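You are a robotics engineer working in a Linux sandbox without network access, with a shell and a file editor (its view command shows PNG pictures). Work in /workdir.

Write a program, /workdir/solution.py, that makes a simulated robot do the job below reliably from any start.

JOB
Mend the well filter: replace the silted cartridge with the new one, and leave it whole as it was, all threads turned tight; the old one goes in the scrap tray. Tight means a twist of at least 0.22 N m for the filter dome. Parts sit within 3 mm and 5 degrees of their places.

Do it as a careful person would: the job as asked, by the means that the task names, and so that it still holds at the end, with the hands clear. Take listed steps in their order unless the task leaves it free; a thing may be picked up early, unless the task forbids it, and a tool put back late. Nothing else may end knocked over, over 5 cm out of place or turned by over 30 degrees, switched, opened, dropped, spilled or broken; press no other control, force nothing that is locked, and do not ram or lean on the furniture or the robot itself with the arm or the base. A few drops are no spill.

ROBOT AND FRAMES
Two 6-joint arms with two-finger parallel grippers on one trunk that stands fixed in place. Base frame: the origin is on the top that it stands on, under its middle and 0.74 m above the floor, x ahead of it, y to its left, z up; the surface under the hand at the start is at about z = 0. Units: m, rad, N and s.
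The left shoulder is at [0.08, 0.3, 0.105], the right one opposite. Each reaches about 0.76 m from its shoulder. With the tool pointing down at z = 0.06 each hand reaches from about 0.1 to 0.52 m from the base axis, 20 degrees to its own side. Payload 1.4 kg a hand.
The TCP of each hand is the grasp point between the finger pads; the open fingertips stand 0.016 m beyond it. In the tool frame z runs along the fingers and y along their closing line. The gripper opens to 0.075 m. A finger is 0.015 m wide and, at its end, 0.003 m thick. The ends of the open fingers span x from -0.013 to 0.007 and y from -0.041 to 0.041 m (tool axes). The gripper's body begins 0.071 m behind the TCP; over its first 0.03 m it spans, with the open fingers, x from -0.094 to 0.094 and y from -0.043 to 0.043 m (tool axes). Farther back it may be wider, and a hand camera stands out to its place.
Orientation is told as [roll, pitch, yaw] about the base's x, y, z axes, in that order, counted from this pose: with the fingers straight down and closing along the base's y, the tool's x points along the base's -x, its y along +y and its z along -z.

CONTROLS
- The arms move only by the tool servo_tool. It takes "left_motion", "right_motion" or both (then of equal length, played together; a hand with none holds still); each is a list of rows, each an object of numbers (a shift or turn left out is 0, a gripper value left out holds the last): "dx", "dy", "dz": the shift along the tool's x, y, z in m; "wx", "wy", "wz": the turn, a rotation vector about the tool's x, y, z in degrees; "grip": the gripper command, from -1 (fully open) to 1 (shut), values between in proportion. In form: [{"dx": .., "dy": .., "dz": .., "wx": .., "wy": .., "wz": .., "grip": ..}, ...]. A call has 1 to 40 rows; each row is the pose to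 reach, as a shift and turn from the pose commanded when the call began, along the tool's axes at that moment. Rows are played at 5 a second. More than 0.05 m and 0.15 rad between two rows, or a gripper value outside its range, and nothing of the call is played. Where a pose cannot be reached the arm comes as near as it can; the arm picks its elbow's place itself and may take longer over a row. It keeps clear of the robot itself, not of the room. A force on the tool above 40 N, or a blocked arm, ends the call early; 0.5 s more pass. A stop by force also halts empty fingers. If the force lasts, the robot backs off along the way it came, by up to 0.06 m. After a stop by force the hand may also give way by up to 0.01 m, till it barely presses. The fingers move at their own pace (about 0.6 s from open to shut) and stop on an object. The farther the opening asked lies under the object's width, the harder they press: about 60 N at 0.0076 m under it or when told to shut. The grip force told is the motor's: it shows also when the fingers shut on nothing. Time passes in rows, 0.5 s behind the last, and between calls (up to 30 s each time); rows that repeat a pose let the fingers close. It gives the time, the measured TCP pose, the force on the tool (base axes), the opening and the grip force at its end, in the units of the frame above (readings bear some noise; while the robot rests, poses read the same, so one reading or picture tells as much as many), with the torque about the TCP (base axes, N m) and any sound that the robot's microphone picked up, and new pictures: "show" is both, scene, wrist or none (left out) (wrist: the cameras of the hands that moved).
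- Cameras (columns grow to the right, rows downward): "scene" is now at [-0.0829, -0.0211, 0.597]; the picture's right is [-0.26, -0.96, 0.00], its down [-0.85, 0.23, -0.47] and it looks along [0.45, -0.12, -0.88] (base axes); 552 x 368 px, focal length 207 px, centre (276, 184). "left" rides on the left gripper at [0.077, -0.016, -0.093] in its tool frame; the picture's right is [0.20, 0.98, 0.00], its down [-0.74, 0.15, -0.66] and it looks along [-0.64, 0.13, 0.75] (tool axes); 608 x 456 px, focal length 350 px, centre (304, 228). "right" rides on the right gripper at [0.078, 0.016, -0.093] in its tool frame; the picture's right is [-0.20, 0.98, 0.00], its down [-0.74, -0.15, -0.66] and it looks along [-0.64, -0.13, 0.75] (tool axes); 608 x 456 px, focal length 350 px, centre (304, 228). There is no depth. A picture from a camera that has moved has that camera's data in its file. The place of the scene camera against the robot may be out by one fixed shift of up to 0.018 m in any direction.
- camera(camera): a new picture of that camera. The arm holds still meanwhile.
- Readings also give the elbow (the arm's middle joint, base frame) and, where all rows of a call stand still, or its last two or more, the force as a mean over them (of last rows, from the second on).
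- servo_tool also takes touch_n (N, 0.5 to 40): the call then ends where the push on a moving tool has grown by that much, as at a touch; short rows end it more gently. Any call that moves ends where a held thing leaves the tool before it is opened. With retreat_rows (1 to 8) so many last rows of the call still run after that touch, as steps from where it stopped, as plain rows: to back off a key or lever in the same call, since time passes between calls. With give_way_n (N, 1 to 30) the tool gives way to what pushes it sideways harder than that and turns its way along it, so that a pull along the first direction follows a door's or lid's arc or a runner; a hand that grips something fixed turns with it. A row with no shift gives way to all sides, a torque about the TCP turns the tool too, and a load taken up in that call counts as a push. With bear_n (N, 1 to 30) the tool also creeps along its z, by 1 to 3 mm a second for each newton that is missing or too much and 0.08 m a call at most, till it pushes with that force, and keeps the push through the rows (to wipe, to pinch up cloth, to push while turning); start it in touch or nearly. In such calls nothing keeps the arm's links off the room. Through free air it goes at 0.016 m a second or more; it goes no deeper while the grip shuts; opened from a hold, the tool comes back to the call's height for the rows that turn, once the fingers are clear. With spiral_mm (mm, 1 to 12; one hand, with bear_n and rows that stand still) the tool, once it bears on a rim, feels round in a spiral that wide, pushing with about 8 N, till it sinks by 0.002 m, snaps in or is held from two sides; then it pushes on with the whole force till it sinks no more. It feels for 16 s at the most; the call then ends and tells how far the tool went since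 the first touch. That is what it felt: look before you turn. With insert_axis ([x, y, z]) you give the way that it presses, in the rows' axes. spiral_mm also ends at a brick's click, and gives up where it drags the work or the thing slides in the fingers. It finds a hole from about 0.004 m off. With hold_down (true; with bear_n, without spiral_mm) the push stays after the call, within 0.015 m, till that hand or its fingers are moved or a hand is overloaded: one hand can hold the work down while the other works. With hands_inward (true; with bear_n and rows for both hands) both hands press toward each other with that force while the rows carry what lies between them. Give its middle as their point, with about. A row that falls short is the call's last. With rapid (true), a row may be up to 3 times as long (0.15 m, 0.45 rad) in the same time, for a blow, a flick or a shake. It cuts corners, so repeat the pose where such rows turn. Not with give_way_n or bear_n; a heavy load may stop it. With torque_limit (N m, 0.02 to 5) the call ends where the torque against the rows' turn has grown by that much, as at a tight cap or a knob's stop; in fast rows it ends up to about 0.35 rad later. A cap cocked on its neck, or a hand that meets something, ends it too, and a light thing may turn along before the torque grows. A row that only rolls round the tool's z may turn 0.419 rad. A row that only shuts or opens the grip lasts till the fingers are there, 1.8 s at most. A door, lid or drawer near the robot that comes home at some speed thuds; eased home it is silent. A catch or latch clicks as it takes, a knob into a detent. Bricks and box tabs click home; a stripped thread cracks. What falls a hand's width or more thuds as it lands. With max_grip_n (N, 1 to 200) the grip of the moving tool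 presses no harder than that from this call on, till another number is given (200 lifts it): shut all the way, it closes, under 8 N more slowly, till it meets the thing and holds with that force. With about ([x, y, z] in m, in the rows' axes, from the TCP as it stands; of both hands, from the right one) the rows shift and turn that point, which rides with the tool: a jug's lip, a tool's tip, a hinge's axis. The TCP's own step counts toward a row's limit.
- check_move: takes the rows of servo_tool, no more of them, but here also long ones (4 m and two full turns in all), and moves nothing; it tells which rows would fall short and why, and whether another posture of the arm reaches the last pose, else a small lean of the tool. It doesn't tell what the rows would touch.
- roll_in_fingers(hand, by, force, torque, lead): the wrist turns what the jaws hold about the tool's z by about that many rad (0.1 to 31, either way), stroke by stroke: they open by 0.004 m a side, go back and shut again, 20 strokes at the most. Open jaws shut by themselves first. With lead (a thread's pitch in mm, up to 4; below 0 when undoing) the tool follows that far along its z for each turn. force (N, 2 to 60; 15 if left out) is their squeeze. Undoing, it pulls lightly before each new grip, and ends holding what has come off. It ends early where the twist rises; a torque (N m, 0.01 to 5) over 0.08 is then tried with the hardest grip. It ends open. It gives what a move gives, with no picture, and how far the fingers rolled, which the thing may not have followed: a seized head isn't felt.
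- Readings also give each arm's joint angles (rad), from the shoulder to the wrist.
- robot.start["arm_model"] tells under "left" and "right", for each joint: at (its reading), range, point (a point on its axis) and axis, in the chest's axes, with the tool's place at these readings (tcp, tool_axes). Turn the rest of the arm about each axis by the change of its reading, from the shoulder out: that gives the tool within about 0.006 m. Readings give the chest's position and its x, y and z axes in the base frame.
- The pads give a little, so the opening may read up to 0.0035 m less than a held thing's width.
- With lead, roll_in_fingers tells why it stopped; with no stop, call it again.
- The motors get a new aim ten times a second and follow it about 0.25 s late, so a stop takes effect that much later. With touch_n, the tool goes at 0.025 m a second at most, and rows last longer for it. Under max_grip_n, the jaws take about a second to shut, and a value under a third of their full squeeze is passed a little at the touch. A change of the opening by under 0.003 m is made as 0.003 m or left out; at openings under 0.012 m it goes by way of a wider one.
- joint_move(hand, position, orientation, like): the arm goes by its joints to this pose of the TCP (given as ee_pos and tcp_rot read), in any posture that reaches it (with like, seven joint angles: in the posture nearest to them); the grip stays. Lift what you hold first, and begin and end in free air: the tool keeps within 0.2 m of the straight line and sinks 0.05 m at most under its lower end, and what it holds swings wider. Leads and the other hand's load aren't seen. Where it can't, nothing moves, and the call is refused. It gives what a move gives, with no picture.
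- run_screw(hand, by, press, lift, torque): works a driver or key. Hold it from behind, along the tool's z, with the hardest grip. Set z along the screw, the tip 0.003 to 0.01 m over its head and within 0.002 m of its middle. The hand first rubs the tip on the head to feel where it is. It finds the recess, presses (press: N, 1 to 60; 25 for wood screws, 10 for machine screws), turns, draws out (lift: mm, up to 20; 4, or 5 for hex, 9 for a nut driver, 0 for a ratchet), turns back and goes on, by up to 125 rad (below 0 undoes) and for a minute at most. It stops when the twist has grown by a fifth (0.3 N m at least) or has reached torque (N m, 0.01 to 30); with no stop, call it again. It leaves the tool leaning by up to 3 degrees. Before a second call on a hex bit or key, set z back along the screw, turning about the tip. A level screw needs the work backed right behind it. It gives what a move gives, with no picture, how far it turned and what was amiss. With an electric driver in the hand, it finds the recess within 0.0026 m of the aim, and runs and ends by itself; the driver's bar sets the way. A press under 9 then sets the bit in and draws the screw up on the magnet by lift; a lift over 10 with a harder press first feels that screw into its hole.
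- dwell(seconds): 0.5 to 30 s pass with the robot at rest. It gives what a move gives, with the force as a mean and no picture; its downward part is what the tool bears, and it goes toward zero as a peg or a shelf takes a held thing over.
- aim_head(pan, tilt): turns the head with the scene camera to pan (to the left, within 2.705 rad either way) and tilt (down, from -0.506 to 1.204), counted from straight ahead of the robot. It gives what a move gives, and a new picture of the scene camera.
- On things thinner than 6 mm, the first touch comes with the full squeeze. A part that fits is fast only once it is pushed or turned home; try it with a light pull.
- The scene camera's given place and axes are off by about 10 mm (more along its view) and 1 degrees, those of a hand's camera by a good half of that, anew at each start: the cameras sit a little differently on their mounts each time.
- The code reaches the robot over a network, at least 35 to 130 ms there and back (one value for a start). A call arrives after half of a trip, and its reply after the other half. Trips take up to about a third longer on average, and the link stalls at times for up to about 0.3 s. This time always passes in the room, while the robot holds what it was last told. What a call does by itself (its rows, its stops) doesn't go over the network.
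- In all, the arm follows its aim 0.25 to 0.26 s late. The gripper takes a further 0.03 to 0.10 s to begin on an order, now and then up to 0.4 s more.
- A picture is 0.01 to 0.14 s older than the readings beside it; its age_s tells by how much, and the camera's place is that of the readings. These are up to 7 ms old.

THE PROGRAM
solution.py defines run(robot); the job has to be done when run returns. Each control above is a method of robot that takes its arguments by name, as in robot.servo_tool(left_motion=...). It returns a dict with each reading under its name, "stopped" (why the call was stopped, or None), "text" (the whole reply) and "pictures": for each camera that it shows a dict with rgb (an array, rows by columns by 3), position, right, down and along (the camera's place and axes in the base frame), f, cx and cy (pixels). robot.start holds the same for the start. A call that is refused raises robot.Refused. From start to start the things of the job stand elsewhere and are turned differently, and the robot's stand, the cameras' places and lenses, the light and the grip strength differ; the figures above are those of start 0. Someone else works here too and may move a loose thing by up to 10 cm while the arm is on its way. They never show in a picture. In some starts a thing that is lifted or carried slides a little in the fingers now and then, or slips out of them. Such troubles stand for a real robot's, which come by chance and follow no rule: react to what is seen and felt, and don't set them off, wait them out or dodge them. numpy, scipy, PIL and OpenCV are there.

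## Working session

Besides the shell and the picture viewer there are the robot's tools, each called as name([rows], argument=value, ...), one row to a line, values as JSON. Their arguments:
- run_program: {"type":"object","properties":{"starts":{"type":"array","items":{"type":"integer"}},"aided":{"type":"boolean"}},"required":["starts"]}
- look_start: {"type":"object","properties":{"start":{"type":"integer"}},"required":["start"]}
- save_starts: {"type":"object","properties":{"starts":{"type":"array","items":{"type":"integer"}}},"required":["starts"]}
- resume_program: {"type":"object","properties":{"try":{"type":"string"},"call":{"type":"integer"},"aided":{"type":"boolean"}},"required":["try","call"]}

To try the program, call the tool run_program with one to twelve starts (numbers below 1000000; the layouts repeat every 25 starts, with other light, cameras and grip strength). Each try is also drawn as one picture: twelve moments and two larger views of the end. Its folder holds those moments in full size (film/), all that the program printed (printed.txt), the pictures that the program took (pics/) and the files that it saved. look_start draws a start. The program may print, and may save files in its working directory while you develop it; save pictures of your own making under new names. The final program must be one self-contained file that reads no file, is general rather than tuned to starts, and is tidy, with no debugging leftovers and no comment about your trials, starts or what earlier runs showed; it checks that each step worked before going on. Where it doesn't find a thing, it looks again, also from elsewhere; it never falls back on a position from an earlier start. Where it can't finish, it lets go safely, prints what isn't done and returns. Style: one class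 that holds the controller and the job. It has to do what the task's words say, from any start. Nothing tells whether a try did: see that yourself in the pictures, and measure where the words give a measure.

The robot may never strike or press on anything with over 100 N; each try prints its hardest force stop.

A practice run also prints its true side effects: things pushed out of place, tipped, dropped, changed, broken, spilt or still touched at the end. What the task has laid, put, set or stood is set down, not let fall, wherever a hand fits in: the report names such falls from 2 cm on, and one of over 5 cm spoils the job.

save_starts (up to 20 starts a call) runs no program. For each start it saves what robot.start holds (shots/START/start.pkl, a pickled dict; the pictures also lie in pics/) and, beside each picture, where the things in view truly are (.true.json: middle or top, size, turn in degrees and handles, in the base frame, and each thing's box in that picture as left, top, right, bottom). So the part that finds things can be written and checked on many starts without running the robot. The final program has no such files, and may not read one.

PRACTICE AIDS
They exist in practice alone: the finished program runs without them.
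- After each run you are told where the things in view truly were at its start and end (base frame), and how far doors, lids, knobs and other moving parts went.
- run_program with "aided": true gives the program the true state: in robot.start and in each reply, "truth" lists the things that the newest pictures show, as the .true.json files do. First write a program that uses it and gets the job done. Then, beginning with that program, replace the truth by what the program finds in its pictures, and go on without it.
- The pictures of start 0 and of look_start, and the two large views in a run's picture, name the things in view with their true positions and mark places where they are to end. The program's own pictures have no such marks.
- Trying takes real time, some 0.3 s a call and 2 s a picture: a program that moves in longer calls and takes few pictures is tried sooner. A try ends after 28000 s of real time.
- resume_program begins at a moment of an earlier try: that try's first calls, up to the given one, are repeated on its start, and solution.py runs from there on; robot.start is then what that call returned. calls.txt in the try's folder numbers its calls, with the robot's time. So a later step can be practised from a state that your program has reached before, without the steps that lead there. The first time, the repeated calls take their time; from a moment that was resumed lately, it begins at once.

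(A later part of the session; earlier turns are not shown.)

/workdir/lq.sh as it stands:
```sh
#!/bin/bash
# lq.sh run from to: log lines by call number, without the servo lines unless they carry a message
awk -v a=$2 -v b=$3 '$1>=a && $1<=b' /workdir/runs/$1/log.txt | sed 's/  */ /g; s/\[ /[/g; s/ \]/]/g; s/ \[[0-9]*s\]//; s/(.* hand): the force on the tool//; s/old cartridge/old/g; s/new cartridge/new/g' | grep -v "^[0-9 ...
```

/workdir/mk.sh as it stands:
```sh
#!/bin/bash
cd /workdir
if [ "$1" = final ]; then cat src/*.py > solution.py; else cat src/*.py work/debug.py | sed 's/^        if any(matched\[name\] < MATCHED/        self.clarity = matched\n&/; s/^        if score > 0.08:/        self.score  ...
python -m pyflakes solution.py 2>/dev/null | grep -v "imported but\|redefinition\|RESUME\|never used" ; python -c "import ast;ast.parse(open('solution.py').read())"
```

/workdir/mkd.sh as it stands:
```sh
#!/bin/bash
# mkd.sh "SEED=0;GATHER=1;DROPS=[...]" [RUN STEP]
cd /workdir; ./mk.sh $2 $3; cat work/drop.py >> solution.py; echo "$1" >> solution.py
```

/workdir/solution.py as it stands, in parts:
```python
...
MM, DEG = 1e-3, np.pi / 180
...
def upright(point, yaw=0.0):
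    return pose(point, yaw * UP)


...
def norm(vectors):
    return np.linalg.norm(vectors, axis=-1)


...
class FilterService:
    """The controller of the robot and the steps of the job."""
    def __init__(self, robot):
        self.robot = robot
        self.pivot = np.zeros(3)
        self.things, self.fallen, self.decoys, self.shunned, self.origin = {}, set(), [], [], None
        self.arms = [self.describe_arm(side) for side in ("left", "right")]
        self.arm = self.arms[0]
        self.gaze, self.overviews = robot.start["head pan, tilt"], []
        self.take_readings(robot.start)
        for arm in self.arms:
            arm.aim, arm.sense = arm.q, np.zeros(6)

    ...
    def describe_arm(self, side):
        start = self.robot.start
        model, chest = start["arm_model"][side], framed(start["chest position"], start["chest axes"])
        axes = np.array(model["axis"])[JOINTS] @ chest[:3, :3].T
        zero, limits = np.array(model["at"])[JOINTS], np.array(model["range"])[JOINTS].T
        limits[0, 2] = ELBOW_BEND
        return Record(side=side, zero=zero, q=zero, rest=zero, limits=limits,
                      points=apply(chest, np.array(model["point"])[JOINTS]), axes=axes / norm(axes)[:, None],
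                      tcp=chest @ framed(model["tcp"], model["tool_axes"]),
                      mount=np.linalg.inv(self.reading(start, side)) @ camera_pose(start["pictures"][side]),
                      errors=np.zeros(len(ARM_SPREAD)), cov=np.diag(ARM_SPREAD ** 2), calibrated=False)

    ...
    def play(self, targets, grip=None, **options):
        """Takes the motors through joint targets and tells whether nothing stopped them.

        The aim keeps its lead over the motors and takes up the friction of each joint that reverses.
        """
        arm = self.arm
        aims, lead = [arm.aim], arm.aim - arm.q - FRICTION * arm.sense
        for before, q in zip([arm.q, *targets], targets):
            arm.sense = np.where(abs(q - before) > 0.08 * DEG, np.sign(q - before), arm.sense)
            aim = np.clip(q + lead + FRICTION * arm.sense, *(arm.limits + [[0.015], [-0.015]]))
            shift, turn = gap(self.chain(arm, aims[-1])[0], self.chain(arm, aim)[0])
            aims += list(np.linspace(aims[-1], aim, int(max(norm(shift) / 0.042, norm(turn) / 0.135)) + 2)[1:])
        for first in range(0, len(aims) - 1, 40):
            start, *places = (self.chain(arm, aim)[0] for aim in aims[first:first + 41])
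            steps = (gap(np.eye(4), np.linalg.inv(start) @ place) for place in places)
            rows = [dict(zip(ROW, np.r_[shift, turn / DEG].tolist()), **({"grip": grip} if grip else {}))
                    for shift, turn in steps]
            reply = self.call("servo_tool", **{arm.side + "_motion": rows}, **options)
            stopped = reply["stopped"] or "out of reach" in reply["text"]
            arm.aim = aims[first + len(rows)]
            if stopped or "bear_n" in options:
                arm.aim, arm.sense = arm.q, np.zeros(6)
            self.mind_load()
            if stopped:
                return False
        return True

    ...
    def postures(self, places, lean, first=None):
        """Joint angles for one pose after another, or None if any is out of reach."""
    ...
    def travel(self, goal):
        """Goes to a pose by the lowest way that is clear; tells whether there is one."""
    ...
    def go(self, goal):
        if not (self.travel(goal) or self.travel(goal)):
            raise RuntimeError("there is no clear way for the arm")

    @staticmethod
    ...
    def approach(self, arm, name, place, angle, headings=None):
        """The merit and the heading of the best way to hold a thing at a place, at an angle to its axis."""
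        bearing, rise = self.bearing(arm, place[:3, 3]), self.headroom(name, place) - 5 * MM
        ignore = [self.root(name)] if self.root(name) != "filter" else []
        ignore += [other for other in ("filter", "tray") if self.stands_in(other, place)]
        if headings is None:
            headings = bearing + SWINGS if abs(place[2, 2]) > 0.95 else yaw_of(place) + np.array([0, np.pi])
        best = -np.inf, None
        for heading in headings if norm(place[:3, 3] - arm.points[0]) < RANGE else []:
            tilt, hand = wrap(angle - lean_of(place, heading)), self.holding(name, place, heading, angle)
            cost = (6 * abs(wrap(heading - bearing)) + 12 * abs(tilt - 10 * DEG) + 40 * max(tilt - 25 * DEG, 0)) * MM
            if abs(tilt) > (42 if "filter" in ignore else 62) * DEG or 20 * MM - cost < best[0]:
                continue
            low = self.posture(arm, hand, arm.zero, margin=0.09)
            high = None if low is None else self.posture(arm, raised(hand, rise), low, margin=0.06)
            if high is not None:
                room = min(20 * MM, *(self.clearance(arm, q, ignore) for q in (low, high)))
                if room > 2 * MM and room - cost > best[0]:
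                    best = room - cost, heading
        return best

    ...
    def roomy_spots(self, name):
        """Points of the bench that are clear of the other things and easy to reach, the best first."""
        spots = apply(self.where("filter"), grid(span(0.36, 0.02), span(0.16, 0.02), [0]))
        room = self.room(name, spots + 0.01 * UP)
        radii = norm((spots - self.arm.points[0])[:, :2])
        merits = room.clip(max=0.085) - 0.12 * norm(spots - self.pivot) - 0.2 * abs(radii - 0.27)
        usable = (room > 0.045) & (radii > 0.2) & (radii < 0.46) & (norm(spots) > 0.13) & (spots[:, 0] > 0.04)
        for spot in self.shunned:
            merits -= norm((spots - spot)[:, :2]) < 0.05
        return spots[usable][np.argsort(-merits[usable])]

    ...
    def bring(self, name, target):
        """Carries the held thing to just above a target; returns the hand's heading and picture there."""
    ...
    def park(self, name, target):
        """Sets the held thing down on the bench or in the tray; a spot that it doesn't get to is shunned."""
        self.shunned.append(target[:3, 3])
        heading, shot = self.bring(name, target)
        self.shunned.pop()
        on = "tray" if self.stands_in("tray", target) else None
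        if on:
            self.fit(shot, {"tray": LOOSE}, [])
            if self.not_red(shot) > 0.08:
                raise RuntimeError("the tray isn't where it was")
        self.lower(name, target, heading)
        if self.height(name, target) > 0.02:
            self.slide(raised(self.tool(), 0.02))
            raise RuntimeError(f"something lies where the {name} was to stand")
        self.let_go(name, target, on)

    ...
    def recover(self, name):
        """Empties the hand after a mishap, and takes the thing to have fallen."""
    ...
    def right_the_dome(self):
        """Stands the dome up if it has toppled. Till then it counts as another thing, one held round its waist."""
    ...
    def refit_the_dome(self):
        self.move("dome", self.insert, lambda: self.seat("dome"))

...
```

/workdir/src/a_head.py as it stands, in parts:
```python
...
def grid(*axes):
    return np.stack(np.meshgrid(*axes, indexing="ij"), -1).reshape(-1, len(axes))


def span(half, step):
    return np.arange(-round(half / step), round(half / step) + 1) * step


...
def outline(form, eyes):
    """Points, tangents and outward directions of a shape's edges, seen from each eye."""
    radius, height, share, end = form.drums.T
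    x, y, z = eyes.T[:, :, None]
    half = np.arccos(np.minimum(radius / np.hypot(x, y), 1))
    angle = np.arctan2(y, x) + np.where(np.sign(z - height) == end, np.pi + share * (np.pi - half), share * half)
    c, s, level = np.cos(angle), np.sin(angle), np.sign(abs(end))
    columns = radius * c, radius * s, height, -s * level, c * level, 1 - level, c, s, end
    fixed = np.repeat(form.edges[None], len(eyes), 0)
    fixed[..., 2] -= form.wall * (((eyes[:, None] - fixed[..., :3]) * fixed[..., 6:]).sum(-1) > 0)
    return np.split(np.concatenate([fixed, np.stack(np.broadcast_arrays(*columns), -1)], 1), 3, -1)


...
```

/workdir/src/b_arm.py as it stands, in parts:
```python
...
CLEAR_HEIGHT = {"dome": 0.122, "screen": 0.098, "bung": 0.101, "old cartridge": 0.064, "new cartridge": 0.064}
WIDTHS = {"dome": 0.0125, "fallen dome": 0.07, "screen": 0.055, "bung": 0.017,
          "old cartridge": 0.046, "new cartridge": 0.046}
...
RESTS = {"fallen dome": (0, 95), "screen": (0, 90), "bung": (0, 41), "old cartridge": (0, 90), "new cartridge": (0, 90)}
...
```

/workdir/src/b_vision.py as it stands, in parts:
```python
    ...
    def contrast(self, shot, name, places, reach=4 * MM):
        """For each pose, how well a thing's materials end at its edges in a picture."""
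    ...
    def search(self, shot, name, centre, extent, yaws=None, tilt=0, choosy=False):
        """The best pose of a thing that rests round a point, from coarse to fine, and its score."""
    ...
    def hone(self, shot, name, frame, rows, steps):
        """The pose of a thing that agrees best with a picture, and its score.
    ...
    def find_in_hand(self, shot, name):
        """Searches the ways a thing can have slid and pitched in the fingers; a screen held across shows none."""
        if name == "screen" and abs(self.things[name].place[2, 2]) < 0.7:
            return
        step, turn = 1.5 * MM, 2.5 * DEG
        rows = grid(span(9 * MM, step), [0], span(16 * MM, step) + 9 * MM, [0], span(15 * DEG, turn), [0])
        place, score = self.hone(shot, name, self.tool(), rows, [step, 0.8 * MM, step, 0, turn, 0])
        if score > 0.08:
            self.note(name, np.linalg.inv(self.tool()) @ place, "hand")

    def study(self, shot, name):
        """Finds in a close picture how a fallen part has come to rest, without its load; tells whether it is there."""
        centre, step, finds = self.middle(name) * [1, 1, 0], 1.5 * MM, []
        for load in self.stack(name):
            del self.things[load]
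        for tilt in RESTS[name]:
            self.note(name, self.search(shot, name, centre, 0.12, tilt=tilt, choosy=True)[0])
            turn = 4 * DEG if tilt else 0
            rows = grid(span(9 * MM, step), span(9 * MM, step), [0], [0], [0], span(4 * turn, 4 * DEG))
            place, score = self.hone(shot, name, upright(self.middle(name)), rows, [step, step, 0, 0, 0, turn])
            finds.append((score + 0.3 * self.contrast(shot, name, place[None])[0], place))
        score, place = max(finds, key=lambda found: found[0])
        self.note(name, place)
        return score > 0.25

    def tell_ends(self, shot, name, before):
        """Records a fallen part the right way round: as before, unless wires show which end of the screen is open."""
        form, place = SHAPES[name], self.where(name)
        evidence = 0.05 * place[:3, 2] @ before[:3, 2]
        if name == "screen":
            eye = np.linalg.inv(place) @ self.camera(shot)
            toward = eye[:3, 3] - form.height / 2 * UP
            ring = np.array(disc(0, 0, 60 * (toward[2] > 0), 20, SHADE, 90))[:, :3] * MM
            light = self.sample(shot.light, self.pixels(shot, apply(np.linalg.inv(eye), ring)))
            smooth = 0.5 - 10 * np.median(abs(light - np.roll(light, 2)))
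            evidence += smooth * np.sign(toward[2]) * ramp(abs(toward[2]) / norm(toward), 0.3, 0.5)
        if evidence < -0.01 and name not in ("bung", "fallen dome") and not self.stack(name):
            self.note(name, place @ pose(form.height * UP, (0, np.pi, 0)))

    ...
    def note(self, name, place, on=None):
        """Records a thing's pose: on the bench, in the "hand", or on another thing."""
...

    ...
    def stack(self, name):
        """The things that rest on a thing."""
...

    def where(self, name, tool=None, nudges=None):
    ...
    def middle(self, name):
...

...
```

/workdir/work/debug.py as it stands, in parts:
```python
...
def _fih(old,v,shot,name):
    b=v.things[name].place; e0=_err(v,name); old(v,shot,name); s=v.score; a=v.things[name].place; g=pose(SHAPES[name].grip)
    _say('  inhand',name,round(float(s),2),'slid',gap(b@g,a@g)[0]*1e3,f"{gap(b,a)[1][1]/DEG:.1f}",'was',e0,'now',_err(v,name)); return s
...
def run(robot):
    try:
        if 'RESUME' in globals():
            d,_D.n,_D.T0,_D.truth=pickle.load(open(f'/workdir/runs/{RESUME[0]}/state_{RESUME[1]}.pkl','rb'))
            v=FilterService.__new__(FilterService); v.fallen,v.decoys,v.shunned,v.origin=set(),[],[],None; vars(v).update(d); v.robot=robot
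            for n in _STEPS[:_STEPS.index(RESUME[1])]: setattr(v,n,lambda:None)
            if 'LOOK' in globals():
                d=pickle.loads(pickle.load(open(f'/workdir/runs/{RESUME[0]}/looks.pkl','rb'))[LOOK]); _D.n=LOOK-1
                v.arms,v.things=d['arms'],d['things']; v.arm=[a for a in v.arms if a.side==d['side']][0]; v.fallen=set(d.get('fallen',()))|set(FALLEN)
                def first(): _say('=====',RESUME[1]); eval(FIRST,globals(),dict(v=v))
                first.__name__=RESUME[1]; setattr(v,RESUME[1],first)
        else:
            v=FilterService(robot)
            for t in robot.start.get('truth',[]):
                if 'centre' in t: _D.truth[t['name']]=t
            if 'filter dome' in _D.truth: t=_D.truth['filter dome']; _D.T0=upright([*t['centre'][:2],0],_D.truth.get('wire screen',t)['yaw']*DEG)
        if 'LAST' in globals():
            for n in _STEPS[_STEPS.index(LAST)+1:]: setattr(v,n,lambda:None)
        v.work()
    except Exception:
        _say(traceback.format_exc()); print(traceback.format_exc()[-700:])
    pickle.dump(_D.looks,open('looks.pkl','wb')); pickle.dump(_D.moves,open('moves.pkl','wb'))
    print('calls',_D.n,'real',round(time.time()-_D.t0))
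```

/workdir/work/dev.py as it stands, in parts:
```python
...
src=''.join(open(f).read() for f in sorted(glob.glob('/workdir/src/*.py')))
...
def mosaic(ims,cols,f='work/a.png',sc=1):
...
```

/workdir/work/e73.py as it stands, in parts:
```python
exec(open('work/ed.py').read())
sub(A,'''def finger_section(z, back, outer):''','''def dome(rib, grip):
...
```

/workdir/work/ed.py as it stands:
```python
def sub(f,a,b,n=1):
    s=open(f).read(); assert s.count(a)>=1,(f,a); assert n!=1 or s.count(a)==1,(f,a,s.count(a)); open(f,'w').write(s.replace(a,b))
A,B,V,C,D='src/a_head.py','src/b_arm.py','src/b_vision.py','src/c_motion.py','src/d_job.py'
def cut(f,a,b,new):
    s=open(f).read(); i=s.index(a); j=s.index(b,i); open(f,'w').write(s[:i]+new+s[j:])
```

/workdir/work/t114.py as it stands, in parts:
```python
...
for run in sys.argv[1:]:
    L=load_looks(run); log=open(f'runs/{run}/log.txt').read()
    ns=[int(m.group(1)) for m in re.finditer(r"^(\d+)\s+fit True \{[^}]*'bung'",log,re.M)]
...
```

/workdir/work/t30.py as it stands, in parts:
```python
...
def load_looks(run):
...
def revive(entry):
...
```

```bash
cd /workdir && cat > work/e74.py <<'E'
exec(open('work/ed.py').read())
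sub(B,'''        self.things, self.fallen, self.decoys, self.shunned, self.origin = {}, set(), [], [], None
''','''        self.things, self.fallen, self.decoys, self.origin = {}, set(), [], None
''')
sub(B,"rest=zero, limits=limits,","rest=zero, limits=limits, shunned=[],")
sub(D,'''        self.shunned.append(target[:3, 3])
        heading, shot = self.bring(name, target)
        self.shunned.pop()
''','''        heading, shot = self.bring(name, target)
''')
sub(D,"; a spot that it doesn't get to is shunned.",".")
sub(D,'''        for spot in self.shunned:
            merits -= norm((spots - spot)[:, :2]) < 0.05
''','')
sub(C,'''            stopped = reply["stopped"] or "out of reach" in reply["text"]
''','''            refused = "out of reach" in reply["text"]
            stopped = reply["stopped"] or refused
            arm.shunned += [arm.q] * refused
''')
sub(C,'''        if not (self.travel(goal) or self.travel(goal)):
''','''        if not (self.travel(goal) or self.travel(goal)):
            self.arm.shunned += self.postures([goal], 25 * DEG, self.arm.zero) or []
''')
sub(C,'''                if room > 2 * MM and room''','''                room -= 8 * MM * sum(min(norm(q - low), norm(q - high)) < 0.35 for q in arm.shunned)
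                if room > 2 * MM and room''')
sub(C,'''        """The merit and the heading of the best way to hold a thing at a place, at an angle to its axis."""''','''        """The merit and the heading of the best way to hold a thing at a place, at an angle to its axis.

        Postures near those in which the arm has been held up count as tighter than they seem.
        """''')
E
python work/e74.py; sed -i "s/^            for n in _STEPS\[:_STEPS.index(RESUME\[1\])\]/            for a in v.arms: vars(a).setdefault('shunned',[])\n&/; s/^                def first(): /                for a in v.arms: vars(a).setdefault('shunned',[])\n&/" work/debug.py
./mk.sh 056_start310 refit_the_dome && cat >> solution.py <<'E'
LOOK=254; FALLEN=[]; FIRST='setattr(_D,"T0",upright([0.283,-0.212,0],-45*DEG)),v.recover("dome"),FilterService.refit_the_dome(v)'
E
```

```text
(no output)
```

resume_program(try="056_start310", call=253, aided=true)

```text
start 310: the program ran to its end; ended at 916 s after 112 calls; force stops 0; side effects: none; picture: runs/059_start310/film.png
truly, at the start (base frame, m): new cartridge middle [0.386, -0.152, 0.035], turned -138.0 degrees; wire screen middle [0.283, -0.212, 0.071], turned -45.0 degrees; filter dome middle [0.283, -0.212, 0.102], turned -44.0 degrees; scrap top [0.429, -0.431, 0.004], turned -54.0 degrees; scrap tray middle [0.429, -0.431, 0.018], turned -54.0 degrees; leaflet middle [0.555, -0.002, 0.133], turned -45.0 degrees
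truly, at the end (base frame, m): new cartridge middle [0.283, -0.211, 0.063], turned -141.0 degrees; wire screen middle [0.283, -0.21, 0.071], turned -46.0 degrees; sealing bung middle [0.283, -0.211, 0.106], turned -46.0 degrees; filter dome middle [0.081, 0.1, 0.038], turned 145.0 degrees; silted cartridge middle [0.43, -0.432, 0.039], turned -85.0 degrees; scrap top [0.429, -0.431, 0.004], turned -54.0 degrees; scrap tray middle [0.429, -0.431, 0.018], turned -54.0 degrees; leaflet middle [0.555, -0.002, 0.133], turned -45.0 degrees
Trying again, because no hand can take the fallen dome where it has to go.
Trying again, because no hand can take the fallen dome where it has to go.
Trying again, because no hand can take the fallen dome where it has to go.
Trying again, because no hand can take the fallen dome where it has to go.
Trying again, because no hand can take the fallen dome where it has to go.
Stopped, because no hand can take the fallen dome where it has to go. Not done: refit the dome, tighten the dome, scrap the old cartridge
calls 365 real 584
```

```bash
cd /workdir && ./lq.sh 059_start310 284 330 150 | grep -v search | head -60; cat work/t111.py
```

```text
284 study fallen dome True [0.1, 0.5] [-208.8 309.2 38.] axis [5.6 8.2 -0.9] err[-2.3 0.4 -0.] tilt 95.0/95
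285 parking -> @[181.8 59.3 0.]
285 TAKE fallen dome @[181.8 59.3 0.]
285 plan -> (left 0.873 0.976)
287 study fallen dome True [0.45, 0.37] [-186.9 271.5 48.] axis [0. 0. 10.] err[19.4 -37.7 10.5] tilt 0.0/95
287 plan -> (left 0.175 -0.541)
289 fit False {'filter': 0.75, 'fallen': 0.16} tool [0. 0. 0.] moved [0. 0. 0.] err[-34.6 -48.7 10.5] tilt 0.0/95
289 study fallen dome True [0.1, 0.48] [-207.4 311.4 38.] axis [6. 8. -0.9] err[-0.8 2.6 -0.] tilt 95.0/95
289 plan -> (left 0.873 0.926)
291 study fallen dome True [0.37, 0.44] [-209.5 313.1 38.] axis [5.8 8.1 -0.9] err[-3. 4.3 -0.] tilt 95.0/95
292 t=581 l n=2 [-213.5 305.1 88.2] yaw 54 tilt 44.6 F [-1 -1 1] Mz 0.07 w 0.075 left hand out of reach, approached as far as the arm can: row 2 (row 
292 GRASP fallen dome @[79. 110.8 37.4]
293 t=582 l n=6 touch_n=10 [-213.8 305.4 87.9] yaw 54 tilt 44.6 F [-2 -2 2] Mz 0.07 w 0.075 left hand out of reach, approached as far as the arm can: 
294 t=583 l n=3 bear_n=8 [-213.8 305.4 87.8] yaw 53 tilt 44.6 F [-3 -1 2] Mz 0.03 w 0.075 left hand out of reach, approached as far as the arm can: ro
294 grasp -> False
295 t=584 l n=1 [-213.8 305.4 87.8] yaw 53 tilt 44.6 F [-3 -2 1] Mz 0.03 w 0.075 left hand out of reach, approached as far as the arm can: row 1 (row 
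295 RECOVER fallen dome
295 FREE_HAND
297 RETIRE
299 TRACK_DOWN fallen dome
301 study fallen dome True [0.11, 0.48] [-209.4 308.1 38.] axis [5.6 8.2 -0.9] err[-2.8 -0.7 -0.] tilt 95.0/95
302 parking -> @[181.8 59.3 0.]
302 HALFWAY fallen dome
303 parking -> @[181.8 59.3 0.]
303 halfway -> @[75.1 100.1 0.]
303 TAKE fallen dome @[75.1 100.1 0.]
303 plan -> (left -0.873 4.117)
305 study fallen dome True [0.16, 0.37] [-250.6 224.5 38.] axis [-3.4 -9.4 -0.9] err[-44.5 -85.2 -0.] tilt 95.0/95
305 RECOVER fallen dome
305 FREE_HAND
307 RETIRE
309 TRACK_DOWN fallen dome
309 travel -> False
309 RETIRE
310 travel -> False
310 FIND fallen dome
316 travel -> False
316 RETIRE
319 study fallen dome True [0.08, 0.52] [-209.1 308.8 38.] axis [5.6 8.2 -0.9] err[-2.6 0. -0.] tilt 95.0/95
320 parking -> @[181.8 59.3 0.]
320 HALFWAY fallen dome
321 parking -> @[181.8 59.3 0.]
321 halfway -> @[75.4 100.8 0.]
321 TAKE fallen dome @[75.4 100.8 0.]
321 plan -> (left -0.873 4.117)
323 study fallen dome True [0.16, 0.29] [-239.3 249.1 38.] axis [-3.3 -9.4 -0.9] err[-33.2 -60.6 -0.] tilt 95.0/95
323 RECOVER fallen dome
323 FREE_HAND
325 RETIRE
327 TRACK_DOWN fallen dome
329 study fallen dome True [0.1, 0.46] [-209.4 306.8 38.] axis [5.6 8.2 -0.9] err[-2.9 -2. -0.] tilt 95.0/95
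330 parking -> @[181.8 59.3 0.]
330 HALFWAY fallen dome
exec(open('work/t30.py').read())
def dbg(run,look,name,place=None):
    L=load_looks(run); v,shot,truth,pic=revive(L[look])
    place=v.where(name) if place is None else place
    print(run,name,v.middle(name),place[:3,2],{n:v.where(n)[:3,3].round(3).tolist() for n in v.things if v.things[n].on is None})
    for arm in v.arms:
        for angle in span(130,10)*DEG:
            for heading in yaw_of(place)+np.array([0,np.pi]):
                tilt=wrap(angle-lean_of(place,heading))
                if abs(tilt)>62*DEG: continue
                hand=v.holding(name,place,heading,angle); low=v.posture(arm,hand,arm.zero,margin=0.09)
                raw=v.solve(arm,hand,arm.zero)
                if low is None: print(arm.side,round(angle/DEG),round(heading/DEG),round(tilt/DEG),'no posture',None if raw is None else (raw/DEG).round(0)); continue
                hi=v.posture(arm,raised(hand,v.headroom(name,place)-5*MM),low,margin=0.06)
                cs={o:round(v.clearance(arm,low,[n for n in v.things if n!=o])*1e3) for o in ('filter','tray','leaflet','dome','screen','wall') if o in v.things}
                print(arm.side,round(angle/DEG),round(heading/DEG),round(tilt/DEG),hi is not None,cs)

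import sys
dbg(sys.argv[1],int(sys.argv[2]),sys.argv[3])
```

```bash
cd /workdir && python - <<'E'
exec(open('work/dev.py').read())
ims=[cv2.imread(f'runs/059_start310/study{n:04d}.jpg')[...,::-1].copy() for n in (284,287,289,291,305,323)]
mosaic(ims,3,sc=0.8)
E
```

```text
(no output)
```

View /workdir/work/a.png

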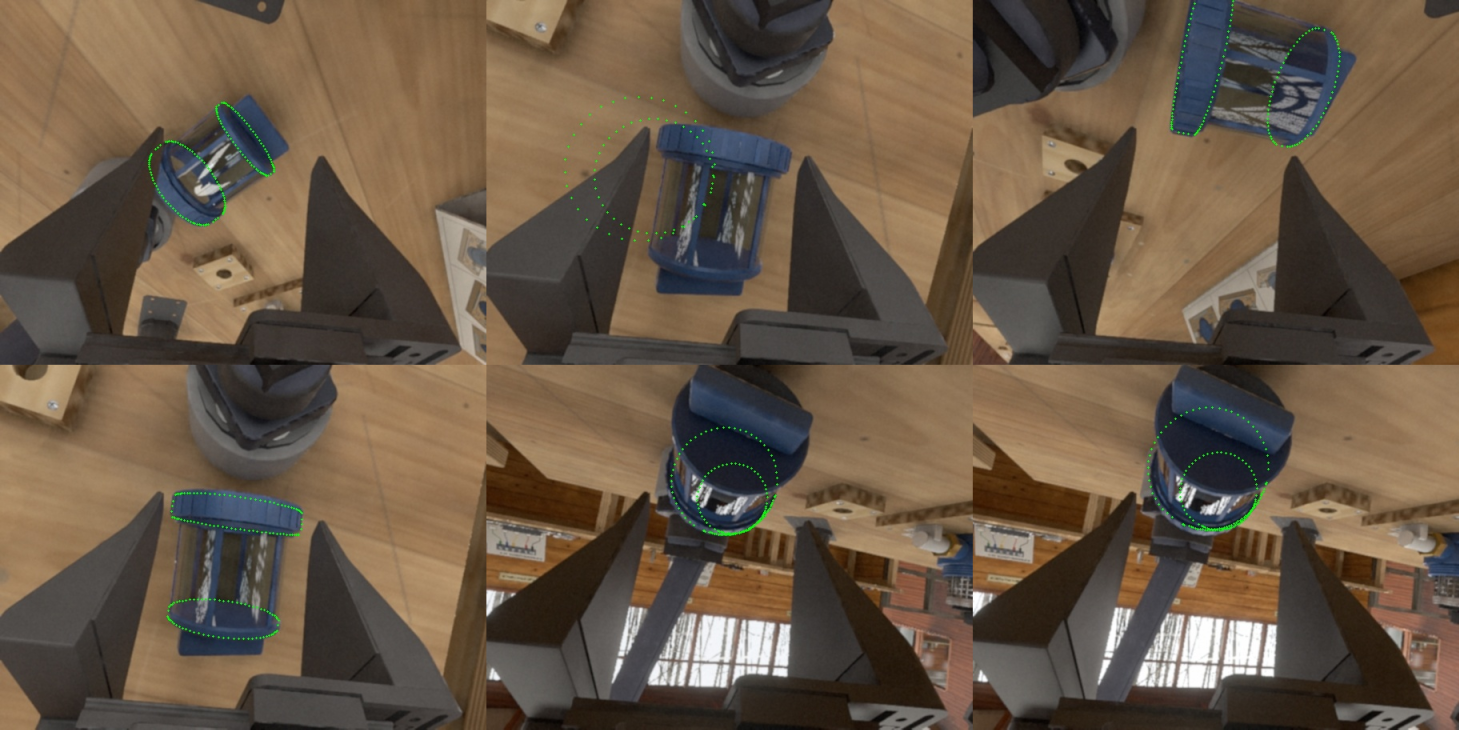

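```bash
cd /workdir && cat > work/e75.py <<'E'
exec(open('work/ed.py').read())
cut(A,'''    angle = np.arctan2(y, x) + np.where''','''    fixed = np.repeat''','''    far = np.sign(z - height) == end
    angle = np.arctan2(y, x) + np.where(far, np.pi + share * (np.pi - half), share * half)
    c, s, level, shown = np.cos(angle), np.sin(angle), np.sign(abs(end)), far | (half > 0.5)
    columns = radius * c, radius * s, height, -s * level * shown, c * level * shown, (1 - level) * shown, c, s, end
''')
sub(A,'''    """Points, tangents and outward directions of a shape's edges, seen from each eye."""''','''    """Points, tangents and outward directions of a shape's edges, seen from each eye.

    Seen nearly along its axis, a cylinder shows no sides and no near arcs; these get no tangent.
    """''')
cut(V,'''        centre, step, finds = self.middle(name)''','''    def tell_ends''','''        step, finds, centre = 1.5 * MM, [], self.middle(name) * [1, 1, 0]
        for load in self.stack(name):
            del self.things[load]
        guesses = [self.search(shot, name, centre, 0.12, tilt=tilt, choosy=True)[0] for tilt in RESTS[name]]
        for guess in self.where(name), *guesses:
            self.note(name, guess)
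            turn = 4 * DEG if abs(guess[2, 2]) < 0.95 else 0
            rows = grid(span(9 * MM, step), span(9 * MM, step), [0], [0], [0], span(4 * turn, 4 * DEG))
            place, score = self.hone(shot, name, upright(self.middle(name)), rows, [step, step, 0, 0, 0, turn])
            finds.append((score + 0.3 * self.contrast(shot, name, place[None])[0], place))
        score, place = max(finds, key=lambda found: found[0])
        self.note(name, place)
        return score > 0.25

''')
E
python work/e75.py; cat > work/t119.py <<'E'
exec(open('work/t30.py').read())
import re
exec(compile(src.replace("        return score > 0.25","        self.scores = [round(float(f[0]), 2) for f in finds]\n        return score > 0.25"),'src','exec'))
ims=[]
for run in sys.argv[1:]:
    L=load_looks(run); log=open(f'runs/{run}/log.txt').read()
    for m in list(re.finditer(r'^(\d+)\s+study ([a-z ]+) (True|False) (\[[^]]*\])',log,re.M))[:14]:
        n,name=int(m.group(1)),m.group(2); v,shot,truth,pic=revive(L[n]); ok=v.study(shot,name); t=truth[name]
        print(run,n,name,m.group(3),m.group(4),'->',ok,v.scores,None if t is None else np.round((v.middle(name)-t[0])*1e3),round(np.degrees(np.arccos(v.where(name)[2,2]))),t and t[1])
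E
python work/t119.py 059_start310
```

```text
059_start310 258 fallen dome False [0.03, 0.04] -> False [0.02, 0.03, 0.04] [ 257. -244.    0.] 95 95
059_start310 260 fallen dome False [0.05, 0.05] -> False [0.03, 0.05, 0.05] [ 88. -30.   0.] 95 95
059_start310 262 fallen dome False [-0.01, 0.09] -> False [0.04, -0.01, 0.09] [ 239. -240.    0.] 95 95
059_start310 284 fallen dome True [0.1, 0.5] -> True [0.49, 0.1, 0.5] [-3. -0.  0.] 95 95
059_start310 287 fallen dome True [0.45, 0.37] -> True [0.38, 0.12, 0.37] [-5.  2.  0.] 95 95
059_start310 289 fallen dome True [0.1, 0.48] -> True [0.05, 0.1, 0.48] [-1.  2.  0.] 95 95
059_start310 291 fallen dome True [0.37, 0.44] -> True [0.43, 0.16, 0.44] [-3.  4.  0.] 95 95
059_start310 301 fallen dome True [0.11, 0.48] -> True [0.48, 0.11, 0.48] [-3. -1.  0.] 95 95
059_start310 305 fallen dome True [0.16, 0.37] -> True [0.29, 0.16, 0.37] [-44. -85.   0.] 95 95
059_start310 319 fallen dome True [0.08, 0.52] -> True [0.5, 0.08, 0.52] [-3. -0.  0.] 95 95
059_start310 323 fallen dome True [0.16, 0.29] -> True [0.3, 0.16, 0.29] [-3. -1.  0.] 95 95
059_start310 329 fallen dome True [0.1, 0.46] -> True [0.05, 0.1, 0.46] [-3. -2.  0.] 95 95
059_start310 333 fallen dome True [0.19, 0.37] -> True [0.28, 0.19, 0.37] [-48. -85.   0.] 95 95
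059_start310 347 fallen dome True [0.1, 0.5] -> True [0.47, 0.1, 0.5] [-3. -0.  0.] 95 95
```

```bash
cd /workdir && cat > work/e76.py <<'E'
exec(open('work/ed.py').read())
sub(V,'''        score, place = max(finds, key=lambda found: found[0])
        self.note(name, place)
        return score > 0.25
''','''        score, place = max(finds, key=lambda found: found[0])
        unmoved = finds[0][0] > max(score - 0.1, 0.25)
        self.note(name, finds[0][1] if unmoved else place)
        return score > 0.25
''')
E
python work/e76.py; ./mk.sh 059_start310 refit_the_dome; cp runs/056_start310/state_refit_the_dome.pkl runs/059_start310/ 2>/dev/null; ls runs/059_start310/*.pkl; cat >> solution.py <<'E'
LOOK=301; FALLEN=[]; FIRST='setattr(_D,"T0",upright([0.283,-0.212,0],-45*DEG)),v.things.update(dome=v.things.pop("fallen dome")),v.right_the_dome(),FilterService.refit_the_dome(v)'
E
sed -n 299,302p runs/059_start310/calls.txt
```

```text
runs/059_start310/looks.pkl
runs/059_start310/moves.pkl
runs/059_start310/state_refit_the_dome.pkl
299 598.3 s servo_tool
300 608.1 s servo_tool
301 608.2 s camera
302 611.0 s aim_head
```

resume_program(try="059_start310", call=300, aided=true)

```text
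start 310: the program ran to its end; ended at 952 s after 167 calls; force stops 0; side effects: none; picture: runs/060_start310/film.png
truly, at the start (base frame, m): new cartridge middle [0.386, -0.152, 0.035], turned -138.0 degrees; wire screen middle [0.283, -0.212, 0.071], turned -45.0 degrees; filter dome middle [0.283, -0.212, 0.102], turned -44.0 degrees; scrap top [0.429, -0.431, 0.004], turned -54.0 degrees; scrap tray middle [0.429, -0.431, 0.018], turned -54.0 degrees; leaflet middle [0.555, -0.002, 0.133], turned -45.0 degrees
truly, at the end (base frame, m): new cartridge middle [0.283, -0.211, 0.063], turned -141.0 degrees; wire screen middle [0.283, -0.211, 0.07], turned -46.0 degrees; sealing bung middle [0.283, -0.211, 0.106], turned -46.0 degrees; filter dome middle [0.283, -0.212, 0.102], turned -159.0 degrees; silted cartridge middle [0.43, -0.432, 0.039], turned -85.0 degrees; scrap top [0.429, -0.431, 0.004], turned -54.0 degrees; scrap tray middle [0.429, -0.431, 0.018], turned -54.0 degrees; leaflet middle [0.555, -0.002, 0.133], turned -45.0 degrees
Trying again, because the fallen dome isn't where it was set down.
calls 467 real 587
```

```bash
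cd /workdir && awk '$1>=302 && $1<=345' runs/060_start310/log.txt | grep -v search | sed 's/  */ /g; s/\[ /[/g; s/ \]/]/g' | cut -c1-170; tail -22 runs/060_start310/log.txt | sed 's/  */ /g; s/\[ /[/g; s/ \]/]/g' | cut -c1-150
```

```text
302 study fallen dome True [0.48, 0.11, 0.49] [-208.2 308.9 38.] axis [5.7 8.2 -0.9] err[-1.7 0.1 -0.] tilt 95.0/95
303 parking -> @[167.5 73.3 0.]
303 HALFWAY fallen dome [124s]
304 parking -> @[167.5 73.3 0.]
304 halfway -> @[76.3 100.9 0.]
304 TAKE fallen dome @[76.3 100.9 0.] [128s]
304 plan -> (left -0.873 4.106)
305 t=620 l n=18 [-187.9 341.3 96.1] yaw -125 tilt 45.0 F [3 0 2] Mz 0.06 w 0.075 
306 study fallen dome True [0.29, 0.19, 0.34] [-208.2 308.6 38.] axis [5.6 8.3 -0.9] err[-1.7 -0.2 -0.] tilt 95.0/95
307 t=623 l n=2 [-208.6 317.3 77.4] yaw -125 tilt 45.0 F [3 -2 0] Mz -0.09 w 0.075 
307 GRASP fallen dome @[80.1 106.4 37.4] [140s]
308 t=624 l n=5 touch_n=10 [-204.9 313.2 65.] yaw -123 tilt 45.1 F [3 0 3] Mz -0.07 w 0.075 
309 t=626 l n=5 touch_n=10 [-204.6 315.2 50.8] yaw -124 tilt 44.9 F [0 1 3] Mz 0.04 w 0.075 
310 t=628 l n=5 touch_n=10 [-204.4 313.8 38.1] yaw -124 tilt 45.1 F [1 1 3] Mz 0.0 w 0.075 
311 t=628 l n=1 [-204.6 314.1 36.3] yaw -124 tilt 45.0 F [-1 2 0] Mz -0.05 w 0.075 
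312 t=630 l n=4 max_grip_n=50 [-204.9 314.1 36.3] yaw -124 tilt 44.8 F [0 2 1] Mz -0.05 w 0.0675 
312 LIFT fallen dome @[49.6 60.9 42.2] None [148s]
313 t=632 l n=4 [-203.5 315.3 47.6] yaw -123 tilt 44.8 F [-2 -1 -6] Mz 0.02 w 0.0675 <fall err[-3.3 1. 1.3] tilt 95.0/94>
314 t=633 l n=5 [-206.4 313.7 60.3] yaw -124 tilt 45.1 F [0 0 -5] Mz -0.11 w 0.0675 <fall err[-3.2 0.5 1.] tilt 95.2/95>
314 PARK fallen dome @[76.3 100.9 0.] [153s]
314 BRING fallen dome @[76.3 100.9 0.] [153s]
315 inhand fallen dome 0.12 slid [-0.4 1.6 5.1] -7.5 was err[-3.2 0.5 1.] tilt 95.2/95 now err[-4. -3.4 -1.5] tilt 102.7/95
316 t=643 l n=35 [-203.5 308.8 78.7] yaw 3 tilt 57.5 F [0 0 1] Mz 0.03 w 0.0675 <fall err[-10.2 6. -1.5] tilt 0.7/7>
317 inhand fallen dome 0.23 slid [0. 0. 0.3] 0.0 was err[-10.2 6. -1.5] tilt 0.7/7 now err[-10.5 6. -1.6] tilt 0.7/7
317 bring -> (0.080 shot)
317 LOWER fallen dome @[76.3 100.9 0.] 0.080 [169s]
318 t=644 l n=1 [-205.7 308.4 76.1] yaw 4 tilt 57.5 F [4 -1 -3] Mz -0.16 w 0.0675 <fall err[-10.7 4.7 -1.2] tilt 0.3/8>
319 t=645 l n=2 [-204.9 306.1 76.5] yaw 5 tilt 57.1 F [2 1 -5] Mz -0.06 w 0.0675 <fall err[-10.9 5.4 -0.9] tilt 0.6/7>
320 t=646 l n=2 [-205.9 307.5 76.8] yaw 5 tilt 57.1 F [1 -1 -1] Mz -0.08 w 0.0675 <fall err[-9.9 5.7 -1.6] tilt 0.6/7>
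321 t=648 l n=4 touch_n=10 [-206.4 306.6 67.9] yaw 5 tilt 57.7 F [-2 4 0] Mz -0.08 w 0.0675 <fall err[-10.5 5. -1.4] tilt 0.2/8>
322 t=649 l n=4 touch_n=10 [-206. 307.9 62.] yaw 5 tilt 58.4 F [-4 3 5] Mz 0.0 w 0.0675 <fall err[-10.2 6.1 -1.3] tilt 0.8/8>
323 t=651 l n=5 bear_n=8 [-208.2 307.4 60.] yaw 5 tilt 60.2 F [-1 3 8] Mz -0.04 w 0.0674 <fall err[-10.8 5.8 -2.2] tilt 2.7/6>
323 bear -> 0.002
323 LET_GO fallen dome @[76.3 100.9 0.] None [184s]
324 t=652 l n=2 [-207.3 306.8 57.4] yaw 5 tilt 59.7 F [-2 2 5] Mz 0.22 w 0.0749 
325 t=654 l n=5 [-206.3 305.4 63.6] yaw 5 tilt 58.4 F [2 -3 -3] Mz -0.01 w 0.075 
326 t=656 l n=7 [-206.9 307. 84.5] yaw 5 tilt 59.8 F [1 -1 -3] Mz 0.1 w 0.075 
327 t=657 l n=5 [-207.9 307.2 97.3] yaw 5 tilt 59.7 F [1 -1 -4] Mz 0.02 w 0.075 
328 t=658 l n=2 [-239.3 309.7 115.8] yaw 5 tilt 59.3 F [4 -3 -2] Mz -0.1 w 0.075 
329 study fallen dome False [0.17, 0.18, 0.17] [-212.3 306.7 48.] axis [0. 0. 10.] err[-6.1 4.5 -0.5] tilt 0.0/0
330 t=663 l n=11 [-236. 296.3 124.] yaw 33 tilt 59.5 F [-1 -1 1] Mz -0.08 w 0.075 
331 fit False {'filter': 0.0, 'fallen': 0.3} tool [0. 0. 0.] moved [0. 0. 0.] err[-3.1 5.7 -0.5] tilt 0.0/0
331 study fallen dome False [0.19, 0.2, 0.2] [-204. 288.1 38.] axis [9.9 -0.9 -0.9] err[2.6 -14.2 -11.] tilt 95.0/0
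332 t=671 l n=14 [-236.7 319.1 123.6] yaw -26 tilt 42.9 F [1 0 -2] Mz 0.07 w 0.075 
333 fit False {'filter': 0.0, 'fallen': 0.45} tool [0. 0. 0.] moved [0. 0. 0.] err[-7.1 5.7 -0.5] tilt 0.0/0
333 study fallen dome False [0.2, 0.21, 0.13] [-211.7 304.9 48.] axis [0. 0. 10.] err[-5.6 2.7 -0.5] tilt 0.0/0
333 RECOVER fallen dome [212s]
333 FREE_HAND [212s]
334 t=674 l n=2 [-236.6 319. 123.6] yaw -26 tilt 42.8 F [1 0 -2] Mz 0.09 w 0.075 
335 t=675 l n=2 [-234.3 316.1 147.8] yaw -28 tilt 37.2 F [1 -1 -2] Mz 0.0 w 0.075 
335 RETIRE [216s]
336 t=684 l n=25 [60.9 508. 205.7] yaw -0 tilt 16.6 F [5 0 4] Mz 0.04 w 0.075 
336 TRACK_DOWN fallen dome [225s]
337 t=694 l n=23 [-211.7 368.1 142.3] yaw -87 tilt 4.8 F [-1 -1 3] Mz 0.03 w 0.075 
338 fit True {'filter': 0.43, 'fallen': 0.92} tool [2. 0.6 -3.7] moved [4. 6.6 0.] err[-1. 1.3 -0.5] tilt 0.0/0
339 ===== refit_the_dome
339 HALFWAY dome [239s]
340 parking -> @[167.5 73.3 0.]
340 halfway -> @[167.5 73.3 0.]
340 TAKE dome @[167.5 73.3 0.] [242s]
340 plan -> (left 0.332 -1.703)
341 t=700 l n=13 [-201.9 335.3 143.2] yaw -98 tilt 18.9 F [0 -2 3] Mz 0.07 w 0.075 
342 fit True {'filter': 0.59, 'dome': 0.69} tool [0.2 0.1 -0.5] moved [3.1 1.6 0.] err[-0.9 -0.1 -0.5] tilt 0.0/0 dyaw -0 true -53
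342 fit True {'filter': 0.61, 'dome': 0.67} tool [-0. -0. -0.] moved [0. 0. 0.1] err[-0.9 -0.1 -0.4] tilt 0.0/0 dyaw -0 true -53
343 t=702 l n=2 [-206.6 300.4 135.8] yaw -97 tilt 18.8 F [1 4 -4] Mz -0.03 w 0.075 
343 GRASP dome @[77.4 94.2 97.1] [251s]
344 t=704 l n=7 touch_n=10 [-205.9 300.7 117.2] yaw -97 tilt 19.1 F [0 -3 3] Mz -0.02 w 0.075 
345 t=706 l n=7 touch_n=10 [-206.2 299.8 97.1] yaw -97 tilt 19.0 F [0 0 2] Mz 0.06 w 0.075 
456 t=938 r n=4 [0.6 -0.8 149.9] yaw 33 tilt 0.3 F [-6 -3 -1] Mz 0.33 w 0.0123 
456 twist -> -0.003
457 t=939 r n=4 [0.7 -0.8 149.9] yaw 31 tilt 0.3 F [-5 -3 0] Mz 0.4 w 0.0125 
457 twist -> -0.032
458 t=940 r n=4 [0.3 -0.6 150.] yaw 27 tilt 0.3 F [-7 -3 -3] Mz 0.43 w 0.0125 
458 twist -> -0.056
459 t=942 r n=4 [0.8 -0.2 149.8] yaw 25 tilt 0.3 F [6 0 4] Mz 0.49 w 0.0125 
459 twist -> -0.043
460 t=943 r n=4 [0.1 -0.4 150.] yaw 22 tilt 0.2 F [6 1 6] Mz 0.48 w 0.0125 
460 twist -> -0.052
461 t=944 r n=4 [0.1 -0.8 150.2] yaw 21 tilt 0.2 F [5 4 3] Mz 0.87 w 0.0125 
461 twist -> -0.025
462 t=946 r n=4 [0.7 -0.9 149.8] yaw 20 tilt 0.2 F [-2 1 -2] Mz 1.23 w 0.0126 
462 twist -> -0.016
463 t=947 r n=2 [-1.3 2.1 150.7] yaw 13 tilt 0.5 F [-4 -2 -2] Mz 0.06 w 0.0749 
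464 t=948 r n=1 [-0.6 2.4 160.2] yaw 13 tilt 0.2 F [-5 -2 -3] Mz 0.08 w 0.0749 
464 screw_on -> True
464 FREE_HAND [584s]
465 t=949 r n=2 [-2. 1.7 160.6] yaw 13 tilt 0.6 F [-6 -1 -3] Mz 0.05 w 0.0749 
466 t=950 r n=2 [2.4 4.2 190.1] yaw 13 tilt 7.1 F [0 1 -3] Mz 0.04 w 0.0749 
466 RETIRE [586s]
467 t=952 r n=8 [64.1 -89.9 210.4] yaw 0 tilt 16.8 F [0 0 2] Mz -0.02 w 0.0749 
```

```bash
cd /workdir && cat > work/e77.py <<'E'
exec(open('work/ed.py').read())
sub(V,'''; a screen held across shows none."""
        if name == "screen" and abs(self.things[name].place[2, 2]) < 0.7:''','''; one held across doesn't show them."""
        if abs(self.things[name].place[2, 2]) < 0.7:''')
sub(B,'"fallen dome": 0.07,','"fallen dome": 0.068,')
E
python work/e77.py; sed -i "s/s=v.score; a=/s=getattr(v,'score',0); a=/" work/debug.py; ./mkd.sh "SEED=3;GATHER=0;LAST='set_the_dome_aside';DROPS=[['dome']]"
```

```text
(no output)
```

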